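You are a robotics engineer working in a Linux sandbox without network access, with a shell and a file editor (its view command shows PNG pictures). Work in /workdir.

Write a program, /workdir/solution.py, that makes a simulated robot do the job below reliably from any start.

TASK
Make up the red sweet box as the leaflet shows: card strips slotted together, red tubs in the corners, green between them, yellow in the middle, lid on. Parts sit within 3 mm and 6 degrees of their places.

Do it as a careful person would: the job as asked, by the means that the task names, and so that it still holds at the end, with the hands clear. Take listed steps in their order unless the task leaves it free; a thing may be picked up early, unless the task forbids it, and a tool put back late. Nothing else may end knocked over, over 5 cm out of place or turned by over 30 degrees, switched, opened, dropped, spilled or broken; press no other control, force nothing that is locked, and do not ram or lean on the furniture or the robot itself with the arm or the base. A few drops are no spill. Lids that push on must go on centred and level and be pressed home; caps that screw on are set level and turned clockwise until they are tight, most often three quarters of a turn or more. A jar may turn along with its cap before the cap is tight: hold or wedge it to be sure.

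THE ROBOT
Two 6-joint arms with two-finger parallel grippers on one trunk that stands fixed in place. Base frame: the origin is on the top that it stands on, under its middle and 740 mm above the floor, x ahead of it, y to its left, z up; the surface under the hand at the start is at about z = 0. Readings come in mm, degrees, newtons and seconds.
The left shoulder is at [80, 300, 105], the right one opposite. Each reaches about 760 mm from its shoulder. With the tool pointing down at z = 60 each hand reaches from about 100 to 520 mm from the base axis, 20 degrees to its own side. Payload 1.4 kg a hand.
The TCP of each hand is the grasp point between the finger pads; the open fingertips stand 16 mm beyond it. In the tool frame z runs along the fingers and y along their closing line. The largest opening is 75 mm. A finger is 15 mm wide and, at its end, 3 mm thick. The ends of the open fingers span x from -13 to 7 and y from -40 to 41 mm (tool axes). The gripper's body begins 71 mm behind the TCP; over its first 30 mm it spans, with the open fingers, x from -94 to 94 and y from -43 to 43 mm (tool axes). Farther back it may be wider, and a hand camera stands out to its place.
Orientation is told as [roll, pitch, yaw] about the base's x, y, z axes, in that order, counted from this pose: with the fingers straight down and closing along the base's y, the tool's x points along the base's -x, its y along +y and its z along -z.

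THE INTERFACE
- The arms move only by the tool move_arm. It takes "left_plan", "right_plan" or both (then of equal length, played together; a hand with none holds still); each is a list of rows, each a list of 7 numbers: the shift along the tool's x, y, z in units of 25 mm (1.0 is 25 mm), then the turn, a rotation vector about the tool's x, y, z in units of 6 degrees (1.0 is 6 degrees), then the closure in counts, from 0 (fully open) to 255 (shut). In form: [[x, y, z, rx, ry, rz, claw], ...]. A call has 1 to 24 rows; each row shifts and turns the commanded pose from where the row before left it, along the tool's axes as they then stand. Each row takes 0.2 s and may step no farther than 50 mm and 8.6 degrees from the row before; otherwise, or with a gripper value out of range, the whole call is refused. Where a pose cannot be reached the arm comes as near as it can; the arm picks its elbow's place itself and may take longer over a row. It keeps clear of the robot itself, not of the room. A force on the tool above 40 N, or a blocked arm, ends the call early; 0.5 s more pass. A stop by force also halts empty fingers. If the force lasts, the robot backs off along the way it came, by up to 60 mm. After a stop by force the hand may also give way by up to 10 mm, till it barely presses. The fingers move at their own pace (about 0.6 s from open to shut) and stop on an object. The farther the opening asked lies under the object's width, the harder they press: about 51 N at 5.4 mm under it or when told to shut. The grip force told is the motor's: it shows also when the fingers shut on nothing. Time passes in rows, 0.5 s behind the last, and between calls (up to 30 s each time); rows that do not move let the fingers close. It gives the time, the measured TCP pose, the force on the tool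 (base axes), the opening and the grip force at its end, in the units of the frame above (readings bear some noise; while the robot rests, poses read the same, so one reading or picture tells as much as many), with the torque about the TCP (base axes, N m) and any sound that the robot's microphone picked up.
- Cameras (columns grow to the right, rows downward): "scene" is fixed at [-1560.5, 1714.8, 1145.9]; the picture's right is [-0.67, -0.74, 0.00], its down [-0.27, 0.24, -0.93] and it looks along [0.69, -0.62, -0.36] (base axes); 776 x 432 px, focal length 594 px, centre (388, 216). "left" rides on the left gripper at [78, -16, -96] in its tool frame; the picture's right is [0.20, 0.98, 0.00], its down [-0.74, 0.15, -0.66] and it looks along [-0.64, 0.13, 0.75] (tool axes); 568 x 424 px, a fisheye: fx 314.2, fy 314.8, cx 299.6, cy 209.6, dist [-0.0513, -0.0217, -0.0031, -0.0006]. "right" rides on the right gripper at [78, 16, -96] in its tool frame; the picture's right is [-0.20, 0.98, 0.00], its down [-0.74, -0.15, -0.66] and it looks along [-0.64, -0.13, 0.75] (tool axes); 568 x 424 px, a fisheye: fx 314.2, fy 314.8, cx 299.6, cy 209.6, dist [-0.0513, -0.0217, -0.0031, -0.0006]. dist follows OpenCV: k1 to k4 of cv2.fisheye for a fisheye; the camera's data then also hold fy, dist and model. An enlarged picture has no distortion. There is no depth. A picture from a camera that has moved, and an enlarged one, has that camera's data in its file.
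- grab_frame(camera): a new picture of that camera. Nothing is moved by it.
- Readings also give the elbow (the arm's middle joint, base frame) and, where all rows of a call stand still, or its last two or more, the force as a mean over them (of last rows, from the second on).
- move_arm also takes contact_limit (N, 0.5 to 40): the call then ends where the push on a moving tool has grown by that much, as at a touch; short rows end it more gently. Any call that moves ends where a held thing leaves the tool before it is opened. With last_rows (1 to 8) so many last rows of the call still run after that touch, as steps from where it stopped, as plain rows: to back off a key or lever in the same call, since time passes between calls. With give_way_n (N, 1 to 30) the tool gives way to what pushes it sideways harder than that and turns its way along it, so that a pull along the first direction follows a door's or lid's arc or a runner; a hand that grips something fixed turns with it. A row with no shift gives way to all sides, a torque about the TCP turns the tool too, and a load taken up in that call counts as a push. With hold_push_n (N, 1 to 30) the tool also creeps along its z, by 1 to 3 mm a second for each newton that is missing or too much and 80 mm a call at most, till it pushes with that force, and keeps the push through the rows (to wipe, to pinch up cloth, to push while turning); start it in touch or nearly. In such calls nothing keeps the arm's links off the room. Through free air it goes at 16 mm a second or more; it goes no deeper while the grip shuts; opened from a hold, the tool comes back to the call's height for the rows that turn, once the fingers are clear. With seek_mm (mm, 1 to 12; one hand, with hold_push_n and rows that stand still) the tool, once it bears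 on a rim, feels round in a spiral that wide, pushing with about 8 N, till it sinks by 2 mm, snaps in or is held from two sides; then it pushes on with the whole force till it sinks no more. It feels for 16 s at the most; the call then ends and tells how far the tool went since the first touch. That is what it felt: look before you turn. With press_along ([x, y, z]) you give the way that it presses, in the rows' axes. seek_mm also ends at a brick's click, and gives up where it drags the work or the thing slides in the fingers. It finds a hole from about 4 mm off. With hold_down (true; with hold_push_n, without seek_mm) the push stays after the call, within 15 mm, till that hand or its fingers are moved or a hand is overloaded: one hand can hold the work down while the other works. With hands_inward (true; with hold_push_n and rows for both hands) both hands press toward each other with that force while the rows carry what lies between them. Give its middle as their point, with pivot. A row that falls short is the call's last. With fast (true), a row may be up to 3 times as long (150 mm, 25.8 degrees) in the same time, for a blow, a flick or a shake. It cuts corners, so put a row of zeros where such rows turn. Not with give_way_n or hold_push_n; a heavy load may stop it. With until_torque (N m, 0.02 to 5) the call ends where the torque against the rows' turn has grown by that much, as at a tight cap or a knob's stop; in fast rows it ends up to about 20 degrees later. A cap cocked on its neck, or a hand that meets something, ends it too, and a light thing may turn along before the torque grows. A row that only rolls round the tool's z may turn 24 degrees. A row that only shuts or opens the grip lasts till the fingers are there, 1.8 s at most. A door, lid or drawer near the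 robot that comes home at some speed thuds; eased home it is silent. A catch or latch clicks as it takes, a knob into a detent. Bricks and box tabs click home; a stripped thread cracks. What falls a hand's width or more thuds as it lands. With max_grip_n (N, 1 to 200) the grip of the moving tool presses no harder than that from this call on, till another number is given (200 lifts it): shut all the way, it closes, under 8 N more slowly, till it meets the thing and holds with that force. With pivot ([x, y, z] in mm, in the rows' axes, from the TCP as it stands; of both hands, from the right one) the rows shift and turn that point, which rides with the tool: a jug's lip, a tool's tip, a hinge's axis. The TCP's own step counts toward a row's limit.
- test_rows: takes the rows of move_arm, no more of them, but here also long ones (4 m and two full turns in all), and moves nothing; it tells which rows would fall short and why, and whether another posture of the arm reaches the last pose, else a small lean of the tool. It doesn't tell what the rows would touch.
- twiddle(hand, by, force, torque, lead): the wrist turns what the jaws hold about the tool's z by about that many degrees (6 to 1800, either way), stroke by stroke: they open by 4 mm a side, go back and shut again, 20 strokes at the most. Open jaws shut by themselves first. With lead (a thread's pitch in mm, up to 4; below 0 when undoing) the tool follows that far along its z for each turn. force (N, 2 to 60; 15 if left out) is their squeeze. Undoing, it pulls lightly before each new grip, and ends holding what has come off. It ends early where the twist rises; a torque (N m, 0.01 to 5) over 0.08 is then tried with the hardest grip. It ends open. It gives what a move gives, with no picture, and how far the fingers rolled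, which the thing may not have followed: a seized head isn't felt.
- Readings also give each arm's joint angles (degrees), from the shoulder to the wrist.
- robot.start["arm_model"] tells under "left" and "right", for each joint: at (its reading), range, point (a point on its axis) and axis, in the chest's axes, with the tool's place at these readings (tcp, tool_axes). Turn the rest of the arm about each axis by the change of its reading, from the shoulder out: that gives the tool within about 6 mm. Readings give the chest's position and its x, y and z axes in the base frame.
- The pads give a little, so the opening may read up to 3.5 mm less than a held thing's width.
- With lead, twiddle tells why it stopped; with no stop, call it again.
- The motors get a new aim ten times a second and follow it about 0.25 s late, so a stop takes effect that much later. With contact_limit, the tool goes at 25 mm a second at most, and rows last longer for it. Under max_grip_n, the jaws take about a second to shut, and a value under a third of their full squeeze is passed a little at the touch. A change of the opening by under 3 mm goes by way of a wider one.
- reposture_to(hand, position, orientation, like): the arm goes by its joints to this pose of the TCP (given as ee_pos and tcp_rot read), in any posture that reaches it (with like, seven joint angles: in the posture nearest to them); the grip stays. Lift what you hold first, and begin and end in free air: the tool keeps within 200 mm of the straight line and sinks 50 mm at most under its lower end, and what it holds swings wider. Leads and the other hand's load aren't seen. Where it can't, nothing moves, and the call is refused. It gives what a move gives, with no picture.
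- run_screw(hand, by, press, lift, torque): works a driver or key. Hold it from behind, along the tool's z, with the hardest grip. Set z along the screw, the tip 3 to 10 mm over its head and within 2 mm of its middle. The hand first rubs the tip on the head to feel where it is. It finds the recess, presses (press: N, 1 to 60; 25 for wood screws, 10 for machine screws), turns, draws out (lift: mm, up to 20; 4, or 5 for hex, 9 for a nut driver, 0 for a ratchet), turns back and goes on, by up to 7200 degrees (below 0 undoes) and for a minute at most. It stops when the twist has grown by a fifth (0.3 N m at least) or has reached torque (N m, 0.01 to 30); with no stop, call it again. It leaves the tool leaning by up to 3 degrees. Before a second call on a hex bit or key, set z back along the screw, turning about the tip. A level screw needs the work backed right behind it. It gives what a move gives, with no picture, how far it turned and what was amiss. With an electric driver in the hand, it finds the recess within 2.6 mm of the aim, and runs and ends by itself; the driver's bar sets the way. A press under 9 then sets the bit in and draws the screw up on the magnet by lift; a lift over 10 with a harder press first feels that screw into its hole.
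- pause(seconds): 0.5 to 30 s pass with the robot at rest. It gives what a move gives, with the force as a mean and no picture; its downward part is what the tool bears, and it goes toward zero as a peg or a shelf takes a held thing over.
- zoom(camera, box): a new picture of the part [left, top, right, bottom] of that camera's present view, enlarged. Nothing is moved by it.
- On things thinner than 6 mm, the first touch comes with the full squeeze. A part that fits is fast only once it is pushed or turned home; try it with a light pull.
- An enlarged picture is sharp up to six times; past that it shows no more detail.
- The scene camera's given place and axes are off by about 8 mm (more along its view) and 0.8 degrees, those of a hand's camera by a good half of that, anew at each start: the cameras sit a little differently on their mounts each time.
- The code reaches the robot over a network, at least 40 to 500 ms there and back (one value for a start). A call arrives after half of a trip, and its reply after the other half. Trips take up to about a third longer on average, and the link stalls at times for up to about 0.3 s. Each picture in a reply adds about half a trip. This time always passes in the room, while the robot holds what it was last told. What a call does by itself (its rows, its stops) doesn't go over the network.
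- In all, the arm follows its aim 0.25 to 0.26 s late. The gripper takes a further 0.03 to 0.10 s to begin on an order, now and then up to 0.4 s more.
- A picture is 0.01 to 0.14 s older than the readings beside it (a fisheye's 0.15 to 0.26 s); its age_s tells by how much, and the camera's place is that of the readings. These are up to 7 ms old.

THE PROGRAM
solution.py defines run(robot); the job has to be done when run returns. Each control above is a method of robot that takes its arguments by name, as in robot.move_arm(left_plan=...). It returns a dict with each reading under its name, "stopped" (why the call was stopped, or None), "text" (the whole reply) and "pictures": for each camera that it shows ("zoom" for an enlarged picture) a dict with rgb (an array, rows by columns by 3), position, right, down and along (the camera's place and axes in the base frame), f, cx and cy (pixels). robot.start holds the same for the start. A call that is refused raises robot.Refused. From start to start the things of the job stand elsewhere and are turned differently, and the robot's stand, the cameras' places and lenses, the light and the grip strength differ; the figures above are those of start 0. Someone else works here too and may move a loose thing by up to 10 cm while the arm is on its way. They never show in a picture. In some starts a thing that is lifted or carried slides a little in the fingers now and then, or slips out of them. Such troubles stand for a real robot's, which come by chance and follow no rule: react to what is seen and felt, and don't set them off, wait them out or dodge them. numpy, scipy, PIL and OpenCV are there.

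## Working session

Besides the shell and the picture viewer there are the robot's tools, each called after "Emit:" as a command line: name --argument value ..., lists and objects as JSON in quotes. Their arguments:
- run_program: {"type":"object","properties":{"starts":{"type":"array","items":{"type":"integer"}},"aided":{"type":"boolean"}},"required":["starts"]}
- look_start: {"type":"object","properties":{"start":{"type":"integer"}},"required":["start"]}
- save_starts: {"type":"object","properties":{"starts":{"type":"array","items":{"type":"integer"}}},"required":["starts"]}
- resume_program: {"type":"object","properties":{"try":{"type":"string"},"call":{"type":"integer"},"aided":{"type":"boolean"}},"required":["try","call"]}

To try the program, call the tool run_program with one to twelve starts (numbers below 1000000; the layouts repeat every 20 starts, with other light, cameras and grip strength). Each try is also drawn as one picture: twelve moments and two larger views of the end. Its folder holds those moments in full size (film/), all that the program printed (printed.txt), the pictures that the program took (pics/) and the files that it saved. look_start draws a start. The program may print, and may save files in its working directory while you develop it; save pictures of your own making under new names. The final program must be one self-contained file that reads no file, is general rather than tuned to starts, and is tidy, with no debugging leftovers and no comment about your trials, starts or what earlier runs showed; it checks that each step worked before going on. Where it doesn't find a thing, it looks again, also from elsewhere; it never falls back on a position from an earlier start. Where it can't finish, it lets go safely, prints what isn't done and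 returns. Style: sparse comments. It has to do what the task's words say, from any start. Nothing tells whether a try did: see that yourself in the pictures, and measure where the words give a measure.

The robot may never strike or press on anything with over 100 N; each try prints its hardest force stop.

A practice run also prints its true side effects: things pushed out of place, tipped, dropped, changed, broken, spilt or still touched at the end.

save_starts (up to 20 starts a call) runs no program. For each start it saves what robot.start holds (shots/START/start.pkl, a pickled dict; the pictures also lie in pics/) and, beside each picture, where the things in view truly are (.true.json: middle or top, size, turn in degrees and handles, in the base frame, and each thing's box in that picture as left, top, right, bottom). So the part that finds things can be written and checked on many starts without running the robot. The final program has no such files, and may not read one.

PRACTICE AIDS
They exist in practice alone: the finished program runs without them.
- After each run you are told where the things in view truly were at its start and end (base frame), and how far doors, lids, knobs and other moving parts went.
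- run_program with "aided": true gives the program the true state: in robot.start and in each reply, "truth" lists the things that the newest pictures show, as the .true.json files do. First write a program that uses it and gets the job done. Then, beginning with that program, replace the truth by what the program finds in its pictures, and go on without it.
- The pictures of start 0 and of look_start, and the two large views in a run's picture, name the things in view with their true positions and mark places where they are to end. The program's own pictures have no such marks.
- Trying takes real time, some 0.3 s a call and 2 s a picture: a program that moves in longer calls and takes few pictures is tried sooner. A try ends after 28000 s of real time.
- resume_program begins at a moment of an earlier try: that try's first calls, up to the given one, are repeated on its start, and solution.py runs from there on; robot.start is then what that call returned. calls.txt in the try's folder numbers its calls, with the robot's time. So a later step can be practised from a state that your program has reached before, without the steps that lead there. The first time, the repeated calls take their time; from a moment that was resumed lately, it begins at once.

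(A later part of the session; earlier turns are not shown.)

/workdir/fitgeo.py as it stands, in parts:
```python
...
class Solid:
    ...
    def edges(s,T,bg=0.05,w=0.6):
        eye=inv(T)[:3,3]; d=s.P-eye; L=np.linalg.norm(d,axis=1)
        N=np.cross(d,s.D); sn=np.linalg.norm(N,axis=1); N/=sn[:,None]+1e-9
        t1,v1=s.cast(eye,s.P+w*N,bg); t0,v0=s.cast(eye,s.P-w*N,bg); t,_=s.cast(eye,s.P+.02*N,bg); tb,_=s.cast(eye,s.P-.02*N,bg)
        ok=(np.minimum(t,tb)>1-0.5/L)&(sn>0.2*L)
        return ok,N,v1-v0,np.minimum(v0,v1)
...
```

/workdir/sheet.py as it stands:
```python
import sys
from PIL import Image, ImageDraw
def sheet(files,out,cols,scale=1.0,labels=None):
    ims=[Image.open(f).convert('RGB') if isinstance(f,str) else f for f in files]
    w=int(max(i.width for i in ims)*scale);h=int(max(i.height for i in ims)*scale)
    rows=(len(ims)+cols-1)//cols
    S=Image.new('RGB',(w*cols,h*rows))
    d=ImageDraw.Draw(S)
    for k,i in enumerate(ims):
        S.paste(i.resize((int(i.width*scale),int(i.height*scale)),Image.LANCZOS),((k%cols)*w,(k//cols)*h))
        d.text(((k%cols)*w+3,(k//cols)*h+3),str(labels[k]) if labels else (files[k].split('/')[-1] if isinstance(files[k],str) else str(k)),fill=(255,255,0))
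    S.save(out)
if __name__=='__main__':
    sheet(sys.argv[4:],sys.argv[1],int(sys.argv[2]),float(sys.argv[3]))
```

View /workdir/tmp/a.png

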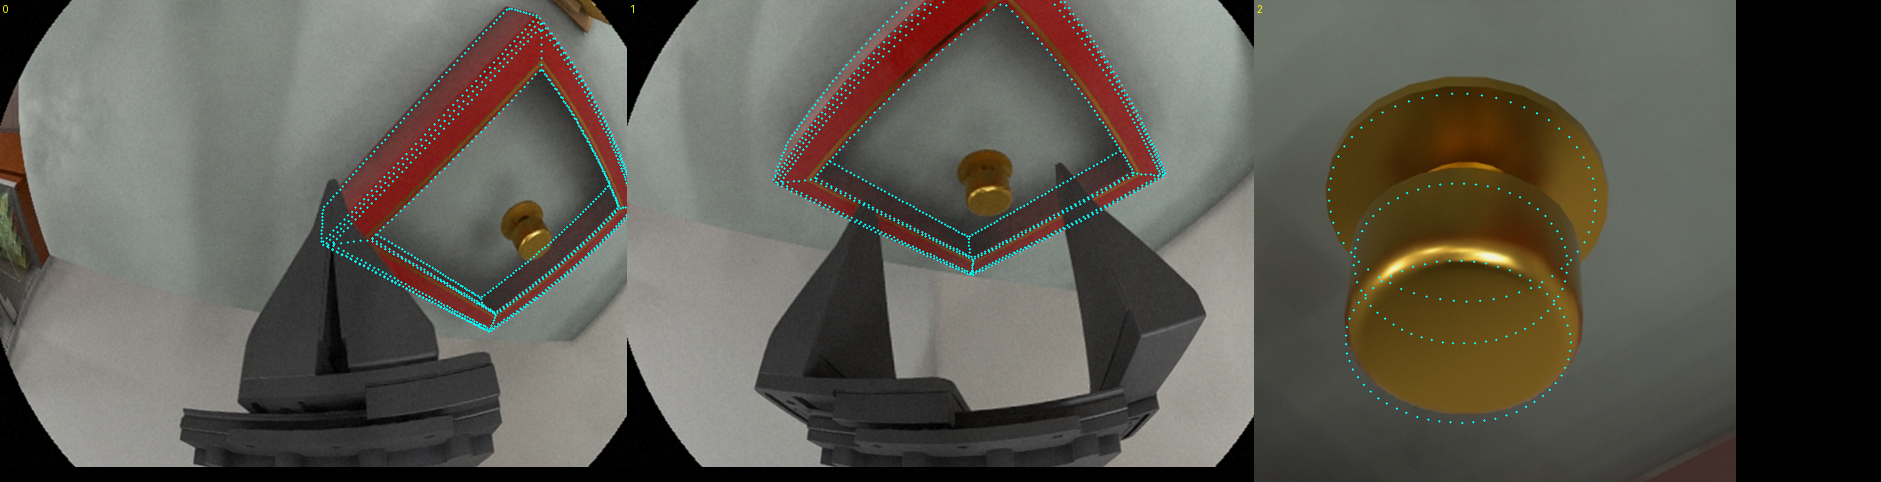

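```bash
cd /workdir
cat > src/10_head.py <<'E'
"""Make up the sweet box: strips, tubs and lid, guided by the hand cameras."""
import cv2
import numpy as np
from scipy.ndimage import map_coordinates
from scipy.spatial import ConvexHull
from scipy.spatial.transform import Rotation

# Part sizes in mm.
FLOOR, RIM, SHOULDER, PITCH = 6.0, 40.0, 21.5, 63.0
STRIP_H, RACK_TOP, RACK_SEATS = 34.0, 42.0, (45.0, 15.0, -15.0, -45.0)
TUB_H, TUB_R, TUB_RING = 54.0, 27.0, 21.13
LID_H, LID_LINE, KNOB_TOP, KNOB_R = 44.0, 83.6, 72.0, 13.7
# Finger cross-sections in the tool frame: z, near x, far x, inner y, outer y.
FINGER = ((16, 7.5, -4.8, 0, 2.8), (-11, 7.6, -27.6, 0.72, 7.6), (-54, 8, -66, 3.5, 25.4))
DOWN = np.diag([-1.0, 1.0, -1.0])
DEG = np.pi / 180


class Trouble(Exception):
    """A step cannot be done."""


# ---------------------------------------------------------------- geometry

def rot(vector):
    return cv2.Rodrigues(np.asarray(vector, float))[0]


def rotvec(R):
    return Rotation.from_matrix(R).as_rotvec()


def pose(R=None, p=(0, 0, 0)):
    T = np.eye(4)
    T[:3, 3] = p
    if R is not None:
        T[:3, :3] = R
    return T


def shift(x=0.0, y=0.0, z=0.0):
    return pose(p=(x, y, z))


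def flat(x, y, yaw=0.0, z=0.0):
    return pose(rot([0, 0, yaw * DEG]), (x, y, z))


def inv(T):
    return pose(T[:3, :3].T, -T[:3, :3].T @ T[:3, 3])


def apply(T, points):
    return np.asarray(points, float) @ T[:3, :3].T + T[:3, 3]


def nudge(x):
    """Pose from a shift in mm and a turn in degrees."""
    return pose(rot(np.asarray(x[3:6]) * DEG), x[:3])


def gap(A, B):
    """The nudge that takes A to B, in A's axes."""
    D = inv(A) @ B
    return np.r_[D[:3, 3], rotvec(D[:3, :3]) / DEG]


def heading(T):
    return np.arctan2(T[1, 0], T[0, 0]) / DEG


def wrap(angle, period=360):
    return (angle + period / 2) % period - period / 2


def tool(p, yaw=0.0, lean=0.0, roll=0.0):
    """Tool pose: the camera faces along yaw, and lean tips the fingers that way."""
    return pose(Rotation.from_euler("xyz", [roll, -lean, yaw], degrees=True).as_matrix() @ DOWN, p)


def tool_angles(T):
    roll, pitch, yaw = Rotation.from_matrix(T[:3, :3] @ DOWN).as_euler("xyz", degrees=True)
    return np.array([yaw, -pitch, roll])


def unit(v):
    return v / (np.linalg.norm(v, axis=-1, keepdims=True) + 1e-12)


def circle(radius, n, z=0.0):
    a = np.arange(n) * 2 * np.pi / n
    return np.c_[radius * np.cos(a), radius * np.sin(a), np.full(n, z)]


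def block(xs, ys, zs):
    return np.array([(x, y, z) for x in xs for y in ys for z in zs], float)


def blur(image, sigma):
    return cv2.GaussianBlur(image, (0, 0), sigma)


E
cat > src/20_models.py <<'E'
# ---------------------------------------------------------------- part models

class Solid:
    """Convex pieces, each with its tone on top and on the sides, seen by their edges."""
    ridge = False

    def __init__(self, pieces, channel="gold", spacing=4.0, backdrop=0.0):
        self.channel, self.backdrop = channel, backdrop
        self.tones = np.array([tone for _, tone in pieces], float)
        faces, points, tangents = [], [], []
        for corners, _ in pieces:
            planes = np.unique(ConvexHull(corners).equations.round(6) + 0.0, axis=0)
            faces.append(planes)
            on = np.abs(corners @ planes[:, :3].T + planes[:, 3]) < 1e-3
            for a, b in np.argwhere(np.tril(on @ on.T.astype(int) >= 2, -1)):
                edge = corners[b] - corners[a]
                n = int(np.linalg.norm(edge) / spacing)
                points += [corners[a] + edge * (k + 0.5) / n for k in range(n)]
                tangents += [unit(edge)] * n
        most = max(map(len, faces))
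        self.planes = np.array([np.vstack([f, np.tile([0, 0, 0, -1], (most - len(f), 1))])
                                for f in faces], np.float32)
        self.points, self.tangents = np.array(points), np.array(tangents)

    def cast(self, eye, through):
        """How far (1 is the given point) each ray gets, and the tone that it meets."""
        normals = self.planes[..., :3]
        rays = (through - eye).astype(np.float32)
        rate = (normals.reshape(-1, 3) @ rays.T).reshape(*normals.shape[:2], -1) + np.float32(1e-7)
        t = -(normals @ eye + self.planes[..., 3]).astype(np.float32)[..., None] / rate
        entries = np.where(rate < 0, t, -1e9)
        entry = entries.max(1)
        entry[(entry > np.where(rate > 0, t, 1e9).min(1)) | (entry < 0)] = np.inf
        piece, ray = entry.argmin(0), np.arange(len(rays))
        up = np.clip(normals[piece, entries[piece, :, ray].argmax(1), 2], 0, 1)
        tone = self.tones[piece, 0] * up + self.tones[piece, 1] * (1 - up)
        return entry[piece, ray], np.where(np.isfinite(entry[piece, ray]), tone, self.backdrop)

    def marks(self, eye):
        """Edge points in sight: place, direction, the way to the lighter side, contrast."""
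        sight = self.points - eye
        across = np.cross(unit(sight), self.tangents)
        keep = np.linalg.norm(across, axis=1) > 0.2
        keep &= self.cast(eye, self.points)[0] > 1 - 1.0 / np.linalg.norm(sight, axis=1)
        P, D, N = self.points[keep], self.tangents[keep], unit(across[keep])
        step = self.cast(eye, P + 0.4 * N)[1] - self.cast(eye, P - 0.4 * N)[1]
        keep = np.abs(step) > 0.3
        return P[keep], D[keep], (N * np.sign(step)[:, None])[keep], np.abs(step[keep])


class Line:
    """A thin printed line on a flat top."""
    ridge = True

    def __init__(self, points, tangents, channel):
        self.points, self.tangents, self.channel = points, tangents, channel

    def marks(self, eye):
        return self.points, self.tangents, np.cross(self.tangents, [0, 0, 1]), np.ones(len(self.points))


GOLD, DULL = (1.0, 0.6), (0.0, 0.0)


def strip_pieces(slots_up, place=np.eye(4)):
    """A strip along x, with the middle of its top edge at the origin."""
    outlines = [[(-29.45, 0), (-29.45, 30), (-26.95, 34), (26.95, 34), (29.45, 30), (29.45, 0)]]
    for s in (-1, 1):
        outlines.append([(s * x, z) for x, z in ((29.45, 0), (33.55, 0), (33.55, 17), (29.45, 17))])
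        outlines.append([(s * x, z) for x, z in ((33.55, 0), (89.9, 0), (91.9, 4), (91.9, 30),
                                                 (89.9, 34), (36.05, 34), (33.55, 30))])
    return [(apply(place, [(x, y, z - STRIP_H if slots_up else -z) for x, z in outline
                           for y in (-1.5, 1.5)]), GOLD) for outline in outlines]


def box_pieces():
    pieces = [(block((-93, 93), (-93, 93), (0, FLOOR)), DULL)]
    wall = ((92.8, 0), (104, 0), (104, 21.3), (92.8, 21.3))
    neck = ((92.8, 21.3), (98.2, 21.3), (98.2, 34.5), (95.2, RIM), (92.8, RIM))
    rib = ((1.85, FLOOR), (5.9, FLOOR), (5.9, 35), (4.9, 35), (1.85, 28.7))
    for side in range(4):
        turn = flat(0, 0, 90 * side)
        for outline, tone in ((wall, DULL), (neck, GOLD)):
            pieces.append((apply(turn, [(r, s * r, z) for r, z in outline for s in (-1, 1)]), tone))
        for y in (-PITCH / 2, PITCH / 2):
            for s in (-1, 1):
                corners = [(x, y + s * w, z) for w, z in rib for x in (87.8, 92.8)]
                pieces.append((apply(turn, corners), (0.8, 0.6)))
    return pieces


def rack_pieces(strips):
    """The rack with the strips that it holds, given as {seat: slots up}."""
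    wood = (0.4, 0.25)
    pieces = [(block((-100, 100), (-62, 62), (0, 8)), wood)]
    for x in (-66, 66):
        for y0, y1 in ((-60, -47), (-43, -17), (-13, 13), (17, 43), (47, 60)):
            pieces.append((block((x - 8, x + 8), (y0, y1), (8, 19)), wood))
    for seat, slots_up in strips.items():
        pieces += strip_pieces(slots_up, shift(y=seat, z=RACK_TOP))
    return pieces


def finger_hulls(opening, sections=FINGER):
    def corners(side, z, near, far, inner, outer):
        return [(x, side * (opening / 2 + y), z)
                for x, y in ((near, inner), (near, outer), (far, inner), (far, inner + 1))]
    return [np.array(corners(side, *low) + corners(side, *high), float)
            for side in (-1, 1) for low, high in zip(sections, sections[1:])]


def gripper_hulls(opening):
    return finger_hulls(opening, FINGER + ((-75, 9, -90, 2, 27),)) + [block((-94, -25), (-75, 75), (-140, -58))]


def tub_hull(top):
    return apply(top, np.vstack([circle(TUB_R + 1, 16, z) for z in (0, -TUB_H)]))


def ring_model(colour):
    return Line(circle(TUB_RING, 64), np.cross([0, 0, 1], circle(1, 64)), colour + " ring")


def lid_model():
    along = np.linspace(-0.96, 0.96, 44) * LID_LINE
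    turns = [flat(0, 0, 90 * side) for side in range(4)]
    points = np.vstack([apply(T, block([LID_LINE], along, [LID_H])) for T in turns])
    return Line(points, np.repeat([T[:3, 1] for T in turns], len(along), 0), "lid line")


E
cat > src/30_vision.py <<'E'
# ---------------------------------------------------------------- vision

class View:
    """One picture of a hand camera; all poses here are in the camera's frame."""

    def __init__(self, picture, gains=None):
        rgb = picture["rgb"].astype(np.float32)
        self.dist = picture.get("dist")
        self.focal = np.array([picture["f"], picture.get("fy", picture["f"])])
        self.centre = np.array([picture["cx"], picture["cy"]]) - (0.5 if self.dist is None else 0)
        self.size = np.array(rgb.shape[1::-1])
        self.scale = float(np.clip(self.focal[0] / 600, 1, 2.5))
        high, low = rgb.max(2), rgb.min(2)
        grey = rgb[(low > 0.6 * high) & (high > 50) & (high < 245)]
        if gains is None:
            tint = np.median(grey, axis=0) if len(grey) > 2000 else np.ones(3)
            gains = (tint.mean() / tint).astype(np.float32)
        self.gains, self.rgb = gains, rgb * gains
        lit = cv2.dilate((blur(high, 2) > 6).astype(np.uint8), np.ones((5, 5)))
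        self.lens = cv2.erode(lit, np.ones((17, 17))) if self.dist is not None else np.ones_like(lit)
        self.channels = {}

    def project(self, points):
        xy, z = points[..., :2], points[..., 2:]
        if self.dist is None:
            return self.centre + self.focal * xy / np.maximum(z, 1e-3)
        r = np.linalg.norm(xy, axis=-1, keepdims=True) + 1e-9
        angle = np.arctan2(r, z)
        bend = 1 + sum(k * np.minimum(angle, 1.3) ** (2 * n + 2) for n, k in enumerate(self.dist))
        return self.centre + self.focal * xy * angle * bend / r

    def sample(self, image, pixels, outside=0.0, order=1):
        return map_coordinates(image, [pixels[..., 1], pixels[..., 0]], order=order, cval=outside)

    def clear_of(self, hulls):
        """Mask of the pixels that none of these convex bodies covers."""
        covered = np.zeros_like(self.lens)
        for corners in hulls:
            points = np.vstack([corners, ((corners[:, None] + corners[None]) / 2).reshape(-1, 3)])
            points = points[points[:, 2] > 5]
            if len(points) > 3:
                pixels = np.clip(self.project(points), -3000, 3000).round().astype(np.int32)
                cv2.fillConvexPoly(covered, cv2.convexHull(pixels), 1)
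        grow = 2 * int(3 * self.scale) + 1
        return self.lens & (1 - cv2.dilate(covered, np.ones((grow, grow))))

    def channel(self, name):
        if name not in self.channels:
            r, g, b = np.moveaxis(self.rgb, 2, 0)
            high = self.rgb.max(2)
            ramp = lambda value, start: np.clip((value / (high + 15) - start) / 0.15, 0, 1)
            recipes = {
                "gold": lambda: np.minimum(r, g) - b,
                "dark": lambda: -np.minimum(high, 140),
                "lid line": lambda: g - b,
                "red ring": lambda: g, "green ring": lambda: r, "yellow ring": lambda: -g,
                "red": lambda: ramp(r - 1.2 * g, 0.1) * np.clip((r - 60) / 30, 0, 1),
                "green": lambda: ramp(g - r, 0.15),
                "yellow": lambda: ramp(np.minimum(r, 1.2 * g) - b - 2 * np.maximum(g - r, 0), 0.33),
            }
            self.channels[name] = blur(recipes[name]().astype(np.float32), 0.7 * self.scale)
        return self.channels[name]

    def from_above(self, image, clear, world, corner, size, z, step):
        """The image laid onto the level plane at height z; rows run along y."""
        x, y = np.meshgrid(corner[0] + step * np.arange(size[0]), corner[1] + step * np.arange(size[1]))
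        pixels = self.project(apply(world, np.dstack([x, y, np.full(x.shape, z)]))).astype(np.float32)
        seen = cv2.remap(clear, pixels, None, cv2.INTER_NEAREST).astype(np.float32)
        return cv2.remap(image, pixels, None, cv2.INTER_LINEAR) * seen, seen


class Fit:
    """A model drawn onto a picture's edges, from pose T with covariance prior (mm, degrees)."""

    def __init__(self, view, model, T, prior, clear, reach):
        self.view, self.model, self.T = view, model, T
        self.share, self.count, self.info = 0.0, 0, np.zeros((6, 6))
        self.clear = clear.astype(np.float32)
        self.image = np.where(clear > 0, view.channel(model.channel), np.nan)
        stiffness, eye = np.linalg.inv(prior), None
        radii = [max(reach * 0.68 ** k, 1.5) for k in range(int(np.log(max(reach, 1.5) / 1.5) / 0.385) + 3)]
        for radius in radii:
            if eye is None or np.linalg.norm(inv(self.T)[:3, 3] - eye) > 3:
                eye = inv(self.T)[:3, 3]
                marks = model.marks(eye)
            points, pixels, normals, contrast, found = self.search(*marks, radius * view.scale)
            if found.sum() < 8:
                self.share, self.count = 0.0, 0
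                return
            for _ in range(3):
                miss = lambda P: ((view.project(apply(P, points)) - pixels) * normals).sum(1) / view.scale
                error = miss(self.T)
                J = np.stack([(miss(self.T @ step) - error) / 0.01 for step in NUDGES], 1)
                noise = max(radius / 3, 0.5)
                weight = found * np.minimum(contrast / 0.6, 1) ** 2 / (noise ** 2 + error ** 2) / 2
                self.info = J.T @ (J * weight[:, None])
                pull = J.T @ (weight * error) + stiffness @ gap(T, self.T)
                self.T = self.T @ nudge(-np.linalg.solve(self.info + stiffness, pull))
        strong = contrast > 0.5
        self.points, self.hit = points[strong], (found & (np.abs(error) < 1.0))[strong]
        self.count = int(self.hit.sum())
        self.share = self.count / max(len(self.hit), 1)

    def search(self, points, tangents, lighter, contrast, radius):
        """For each mark in sight, the best edge or line across it."""
        view = self.view
        pixels = view.project(apply(self.T, points))
        keep = view.sample(self.clear, pixels) > 0.99
        points, tangents, lighter, pixels = points[keep], tangents[keep], lighter[keep], pixels[keep]
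        along = unit(view.project(apply(self.T, points + 0.1 * tangents)) - pixels)
        normals = along[:, ::-1] * [-1, 1]
        normals *= np.sign(((view.project(apply(self.T, points + 0.1 * lighter)) - pixels) * normals)
                           .sum(1, keepdims=True))
        step, half = 0.5 * view.scale, 5 if self.model.ridge else 2
        n = int(radius / step) + 1
        offsets = np.arange(-n - half, n + half + 1) * step
        line = pixels[:, None] + offsets[:, None] * normals[:, None]
        values = np.mean([view.sample(self.image, line + k * view.scale * along[:, None], np.nan)
                          for k in (-1, 0, 1)], axis=0)
        before, after = values[:, :-2 * half], values[:, 2 * half:]
        if self.model.ridge:
            response = values[:, half:-half] - (before + after) / 2
            gate = values[:, half:-half] - np.maximum(before, after)
        else:
            response = gate = after - before
        seen = np.isfinite(response[:, n])
        response, offsets = np.nan_to_num(response), offsets[half:-half]
        middle = response[:, 1:-1]
        peaks = (middle >= response[:, :-2]) & (middle > response[:, 2:]) & (np.nan_to_num(gate[:, 1:-1]) > 7)
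        merit = peaks * np.minimum(middle, 60) * np.exp(-0.5 * (offsets[1:-1] / radius) ** 2)
        best, row = merit.argmax(1) + 1, np.arange(len(points))
        a, b, c = (response[row, best + k] for k in (-1, 0, 1))
        at = offsets[best] + step * np.clip(0.5 * (a - c) / np.minimum(a - 2 * b + c, -1e-6), -1, 1)
        result = points, pixels + at[:, None] * normals, normals, contrast[keep], merit.max(1) > 0
        return [part[seen] for part in result]

    def good(self, share=0.7, count=60):
        return self.share >= share and self.count >= count

    def merit(self):
        return self.count * self.share ** 2


NUDGES = [nudge(0.01 * axis) for axis in np.eye(6)]


def spread(*sigmas):
    return np.diag(np.square(np.array(sigmas, float)))


def peaks_of(score, count, apart):
    """The highest separate peaks of a map, as (score, column, row)."""
    score, found = score.copy(), []
    for _ in range(count):
        _, best, _, (column, row) = cv2.minMaxLoc(score)
        found.append((best, column, row))
        cv2.circle(score, (column, row), apart, float(score.min()), -1)
    return found


TABLE_CORNER, TABLE_SIZE = np.array([20.0, -850.0]), np.array([660, 1450])


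def level_guesses(view, clear, world, colour, z, pattern, yaws, count=3):
    """Places (x, y, yaw) on the table where a colour follows pattern(x, y), best first."""
    step = 4.0
    image, seen = view.from_above(blur(view.channel(colour), 1.5), clear, world, TABLE_CORNER,
                                  (TABLE_SIZE / step).astype(int), z, step)
    image = blur(image - 0.25 * seen, 1.0)
    x, y = np.meshgrid(*[np.arange(-42, 43) * step] * 2)
    scores = []
    for yaw in yaws:
        c, s = np.cos(yaw * DEG), np.sin(yaw * DEG)
        kernel = pattern(c * x + s * y, c * y - s * x).astype(np.float32)
        scores.append(cv2.filter2D(image, -1, kernel / np.maximum(kernel, 0).sum(),
                                   borderType=cv2.BORDER_CONSTANT))
    which = np.argmax(scores, axis=0)
    return [(*(TABLE_CORNER + step * np.array([column, row])), yaws[which[row, column]])
            for score, column, row in peaks_of(np.max(scores, axis=0), count, 5) if score > 0.08]


def band(r, low, high):
    return (r >= low) & (r <= high)


def box_pattern(x, y):
    r = np.maximum(np.abs(x), np.abs(y))
    return band(r, 88, 102) - 0.4 * band(r, 62, 78) - 0.25 * band(r, 112, 124)


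def lid_pattern(x, y):
    r = np.maximum(np.abs(x), np.abs(y))
    return band(r, 82, 104) - 0.3 * band(r, 25, 65) - 0.2 * band(r, 118, 134)


def rack_pattern(seats):
    def pattern(x, y):
        off = np.min([np.abs(y - seat) for seat in seats], axis=0)
        inside = (np.abs(x) < 92) & (off < 7)
        around = ((np.abs(x) > 102) | (off > 25)) & (np.abs(x) < 125) & (off < 45)
        return inside - 0.7 * around * inside.sum() / around.sum()
    return pattern


def ring_fit(view, clear, colour, T, prior, reach):
    """A tub's top, found by its printed ring on the right colour."""
    fit = Fit(view, RINGS[colour], T, prior, clear, reach)
    if fit.good(0.6, 22):
        beside = view.project(apply(fit.T, fit.points[fit.hit] * 1.13))
        if view.sample(view.channel(colour), beside).mean() > 0.35:
            return fit
    return None


def find_tubs(view, clear, world):
    """The upright tubs in a picture, as (colour, fit); world is the base frame's pose."""
    step, z, tubs = 1.5, 59.0, []
    eye = inv(world)[:3, 3]
    corner, size = eye[:2] - 330, (440, 440)
    r = np.hypot(*np.meshgrid(*[np.arange(-20, 21) * step] * 2))
    disc, ring = band(r, 0, 26).astype(np.float32), np.exp(-0.5 * ((r - TUB_RING) / 1.5) ** 2).astype(np.float32)
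    for colour in RINGS:
        lines = view.channel(colour + " ring")
        lines = np.clip((lines - cv2.morphologyEx(lines, cv2.MORPH_OPEN, np.ones((5, 5)))) / 25, 0, 1)
        lines = view.from_above(blur(lines, 0.8), clear, world, corner, size, z, step)[0]
        fill = view.from_above(view.channel(colour), clear, world, corner, size, z, step)[0]
        score = cv2.filter2D(lines, -1, ring / ring.sum()) * cv2.filter2D(fill, -1, disc / disc.sum())
        for value, column, row in peaks_of(score, 7, 16):
            if value > 0.02:
                T = world @ shift(*(corner + step * np.array([column, row])), z)
                fit = ring_fit(view, clear, colour, T, spread(8, 8, 8, 1.5, 1.5, 0.1), 6)
                if fit and all(np.linalg.norm(fit.T[:3, 3] - other.T[:3, 3]) > 30 for _, other in tubs):
                    tubs.append((colour, fit))
    return tubs


def fit_fingers(view, opening, T):
    """The tool's true pose, from the outline of the fingers."""
    model = Solid([(hull, (1, 1)) for hull in finger_hulls(opening)], "dark", 2.0)
    keep = model.points[:, 2] > -48
    model.points, model.tangents = model.points[keep], model.tangents[keep]
    points, _, inward, _ = model.marks(inv(T)[:3, 3])
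    image = blur(view.channel("dark"), 1.5)
    offsets = block(*[np.arange(-14, 15, 2.0)] * 2, np.arange(-21, 22, 3.0))
    tone = lambda side: view.sample(image, view.project(apply(T, points + side * inward) + offsets[:, None]), -140)
    inner = tone(1.2)
    score = np.minimum(inner - tone(-1.2), 25).mean(1) - 0.3 * inner.std(1)
    fits = [Fit(view, model, shift(*offset) @ T, spread(8, 8, 8, 0.4, 0.4, 0.4), view.lens, 5)
            for offset in offsets[np.argsort(-score)[:3]]]
    return max(fits, key=Fit.merit)


RINGS = {colour: ring_model(colour) for colour in ("red", "green", "yellow")}


E
cat > dev.py <<'E'
import glob,pickle,time
from PIL import Image
from sheet import sheet
for _f in sorted(glob.glob('/workdir/src/[1-8]0_*.py')): exec(compile(open(_f).read(),_f,'exec'))
np.set_printoptions(precision=2,suppress=True,linewidth=170)
def campose(p):
    u,_,v=np.linalg.svd(np.array([p['right'],p['down'],p['along']]).T); return pose(u@v,p['position'])
def rpose(r,h):
    a=r[h+'_tcp_rot']; return tool(r[h+'_ee_pos'],a[2],-a[1],a[0])
def show(view,fits,scale=1.0,raw=None):
    im=cv2.resize(np.clip(view.rgb,0,255).astype(np.uint8),None,fx=scale,fy=scale,interpolation=cv2.INTER_CUBIC)
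    for f in fits:
        if f is None or not hasattr(f,'points'): continue
        for u,h in zip(view.project(apply(f.T,f.points)),f.hit):
            cv2.circle(im,tuple(int(round(x)) for x in (u+.5)*scale-.5),1,(0,255,255) if h else (255,0,255),-1)
    return Image.fromarray(im)
E
cat > t11.py <<'E'
exec(open('dev.py').read())
offs=[];t0=time.time(); ims=[]
for s in range(20):
    st=pickle.load(open(f'shots/{s}/start.pkl','rb')); line=f'{s:2d}'
    for h in('left','right'):
        p=st['pictures'][h]; v=View(p); T0=inv(campose(p))@rpose(st,h)
        f=fit_fingers(v,st[h+'_opening'],T0); d=inv(f.T)[:3,3]-inv(T0)[:3,3]; offs.append(np.r_[d,gap(T0,f.T)[3:]]*([1,1,1,1,1,1] if h=='left' else [1,-1,1,-1,1,-1]))
        line+=f'  {f.share:.2f} {f.count} {offs[-1]}'
    print(line)
print(np.mean(offs,0),np.std(offs,0),time.time()-t0)
E
python3 t11.py
```

```text
 0  0.91 155 [ 1.12 -1.86  5.65  0.16  0.14  0.24]  0.91 153 [-0.88 -2.6  10.75  0.42  0.27  0.35]
 1  0.91 154 [-3.76  5.92 -0.19  0.15  0.13  0.35]  0.96 162 [ 7.26  3.37  0.51  0.34  0.15 -0.08]
 2  0.94 159 [ 0.97  5.53 -1.91 -0.03  0.43  0.74]  0.86 146 [ 3.06  3.26 -2.07  0.16  0.39  0.07]
 3  0.95 162 [-2.86 -5.16  2.53  0.31  0.48 -0.07]  0.87 147 [-2.11 -0.34  0.57  0.81  0.37 -0.04]
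 4  0.93 157 [-5.48  1.62 10.65  0.03  0.35  0.51]  0.87 149 [ 2.37 -4.71  0.04 -0.02  0.08  0.6 ]
 5  0.94 159 [ 4.07  7.11  6.16  0.51  0.02 -0.25]  0.92 156 [ 7.35  4.01 -6.75  0.15 -0.21  0.35]
 6  0.95 161 [-1.69  0.1   2.43 -0.03  0.44  0.25]  0.93 159 [ 3.18 -3.68  6.6   0.37  0.22 -0.12]
 7  0.91 154 [-4.33 -0.54  5.9   0.24  0.4   0.36]  0.94 159 [ 2.5  11.02  6.69 -0.24  0.04 -0.16]
 8  0.91 155 [ 4.77 -1.2  -9.96  0.33  0.11 -0.13]  0.89 153 [ 3.74 -1.93  1.56 -0.02  0.52 -0.25]
 9  0.93 158 [-1.28 -0.84  0.89 -0.07  0.35 -0.15]  0.97 164 [-2.09  2.47 10.9   0.15  0.43  0.05]
10  0.97 164 [ 4.21 -1.26  7.25  0.35  0.13  0.27]  0.91 155 [ 8.23 -6.76  0.59 -0.26  0.45  0.11]
11  0.90 152 [-3.04  1.98  1.17 -0.1   0.23  0.08]  0.92 155 [-3.1   3.29 -0.89  0.04  0.56  0.1 ]
12  0.92 156 [-7.12  0.88  4.44  0.56  0.14  0.08]  0.92 157 [ 0.41 -3.59  5.44  0.12  0.12  0.01]
13  0.95 163 [ 1.   -3.58  1.41 -0.14  0.55  0.3 ]  0.93 157 [ 5.02  0.65 -1.61 -0.08  0.34  0.1 ]
14  0.95 163 [ 9.65 -3.72 -8.02  0.38  0.33 -0.23]  0.91 155 [ 3.07 -2.31 -1.89  0.06  0.05  0.39]
15  0.94 161 [ 1.58 -1.99 -3.39  0.22  0.62  0.15]  0.87 149 [ 1.34 -3.11 -1.53  0.17  0.49  0.24]
16  0.95 163 [ 4.6  -4.11 -2.83  0.35  0.64 -0.07]  0.96 162 [-7.23 -0.61  9.97 -0.15 -0.06  0.14]
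17  0.94 161 [ 8.16 -0.39 -8.36  0.35  0.01 -0.1 ]  0.93 157 [-1.69 -0.21 -0.95  0.01  0.19  0.03]
18  0.94 159 [ 2.17  2.9   3.03  0.21  0.12 -0.49]  0.87 147 [ 4.21  3.07 -7.24  0.19  0.2   0.76]
19  0.93 159 [ 1.98 -4.29  0.95  0.2   0.22  0.12]  0.93 158 [-1.01 -0.13 -0.07  0.02  0.2   0.81]
[ 1.21 -0.04  1.21  0.16  0.27  0.13] [4.12 3.67 5.2  0.22 0.2  0.29] 9.492971897125244
```

```bash
cd /workdir && ls -la . src && cat src/10_head.py
```

```text
.:
total 112
drwxr-xr-x  8 agent agent 4096 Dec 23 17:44 .
drwxr-xr-x 22 root  root  4096 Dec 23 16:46 ..
-rw-r--r--  1 agent agent  869 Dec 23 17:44 dev.py
-rw-r--r--  1 agent agent 4457 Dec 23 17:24 fitgeo.py
-rw-r--r--  1 agent agent 1700 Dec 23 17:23 geo.py
-rw-r--r--  1 agent agent 1377 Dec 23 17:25 kin.py
drwxr-xr-x  2 agent agent 4096 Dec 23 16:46 pics
drwxr-xr-x  7 agent agent 4096 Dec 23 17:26 runs
-rw-r--r--  1 agent agent  763 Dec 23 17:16 sheet.py
drwxr-xr-x 22 agent agent 4096 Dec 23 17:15 shots
-rw-r--r--  1 agent agent 5770 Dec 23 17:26 solution.py
drwxr-xr-x  2 agent agent 4096 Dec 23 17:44 src
drwxr-xr-x  3 agent agent 4096 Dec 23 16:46 start0
-rw-r--r--  1 agent agent 1937 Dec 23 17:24 t1.py
-rw-r--r--  1 agent agent 2981 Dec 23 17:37 t10.py
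-rw-r--r--  1 agent agent  540 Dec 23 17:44 t11.py
-rw-r--r--  1 agent agent 1133 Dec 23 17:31 t2.py
-rw-r--r--  1 agent agent 1858 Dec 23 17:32 t3.py
-rw-r--r--  1 agent agent 1285 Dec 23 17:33 t4.py
-rw-r--r--  1 agent agent 2267 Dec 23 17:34 t5.py
-rw-r--r--  1 agent agent 1475 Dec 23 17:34 t6.py
-rw-r--r--  1 agent agent 1973 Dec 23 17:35 t7.py
-rw-r--r--  1 agent agent 2752 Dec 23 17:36 t8.py
-rw-r--r--  1 agent agent 1814 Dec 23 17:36 t9.py
drwxr-xr-x  2 agent agent 4096 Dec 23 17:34 tmp

src:
total 40
drwxr-xr-x 2 agent agent  4096 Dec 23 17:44 .
drwxr-xr-x 8 agent agent  4096 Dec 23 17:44 ..
-rw-r--r-- 1 agent agent  2606 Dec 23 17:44 10_head.py
-rw-r--r-- 1 agent agent  6116 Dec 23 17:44 20_models.py
-rw-r--r-- 1 agent agent 12717 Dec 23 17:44 30_vision.py
-rw-r--r-- 1 agent agent  2503 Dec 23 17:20 base0.py
"""Make up the sweet box: strips, tubs and lid, guided by the hand cameras."""
import cv2
import numpy as np
from scipy.ndimage import map_coordinates
from scipy.spatial import ConvexHull
from scipy.spatial.transform import Rotation

# Part sizes in mm.
FLOOR, RIM, SHOULDER, PITCH = 6.0, 40.0, 21.5, 63.0
STRIP_H, RACK_TOP, RACK_SEATS = 34.0, 42.0, (45.0, 15.0, -15.0, -45.0)
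TUB_H, TUB_R, TUB_RING = 54.0, 27.0, 21.13
LID_H, LID_LINE, KNOB_TOP, KNOB_R = 44.0, 83.6, 72.0, 13.7
# Finger cross-sections in the tool frame: z, near x, far x, inner y, outer y.
FINGER = ((16, 7.5, -4.8, 0, 2.8), (-11, 7.6, -27.6, 0.72, 7.6), (-54, 8, -66, 3.5, 25.4))
DOWN = np.diag([-1.0, 1.0, -1.0])
DEG = np.pi / 180


class Trouble(Exception):
    """A step cannot be done."""


# ---------------------------------------------------------------- geometry

def rot(vector):
    return cv2.Rodrigues(np.asarray(vector, float))[0]


def rotvec(R):
    return Rotation.from_matrix(R).as_rotvec()


def pose(R=None, p=(0, 0, 0)):
    T = np.eye(4)
    T[:3, 3] = p
    if R is not None:
        T[:3, :3] = R
    return T


def shift(x=0.0, y=0.0, z=0.0):
    return pose(p=(x, y, z))


def flat(x, y, yaw=0.0, z=0.0):
    return pose(rot([0, 0, yaw * DEG]), (x, y, z))


def inv(T):
    return pose(T[:3, :3].T, -T[:3, :3].T @ T[:3, 3])


def apply(T, points):
    return np.asarray(points, float) @ T[:3, :3].T + T[:3, 3]


def nudge(x):
    """Pose from a shift in mm and a turn in degrees."""
    return pose(rot(np.asarray(x[3:6]) * DEG), x[:3])


def gap(A, B):
    """The nudge that takes A to B, in A's axes."""
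    D = inv(A) @ B
    return np.r_[D[:3, 3], rotvec(D[:3, :3]) / DEG]


def heading(T):
    return np.arctan2(T[1, 0], T[0, 0]) / DEG


def wrap(angle, period=360):
    return (angle + period / 2) % period - period / 2


def tool(p, yaw=0.0, lean=0.0, roll=0.0):
    """Tool pose: the camera faces along yaw, and lean tips the fingers that way."""
    return pose(Rotation.from_euler("xyz", [roll, -lean, yaw], degrees=True).as_matrix() @ DOWN, p)


def tool_angles(T):
    roll, pitch, yaw = Rotation.from_matrix(T[:3, :3] @ DOWN).as_euler("xyz", degrees=True)
    return np.array([yaw, -pitch, roll])


def unit(v):
    return v / (np.linalg.norm(v, axis=-1, keepdims=True) + 1e-12)


def circle(radius, n, z=0.0):
    a = np.arange(n) * 2 * np.pi / n
    return np.c_[radius * np.cos(a), radius * np.sin(a), np.full(n, z)]


def block(xs, ys, zs):
    return np.array([(x, y, z) for x in xs for y in ys for z in zs], float)


def blur(image, sigma):
    return cv2.GaussianBlur(image, (0, 0), sigma)
```

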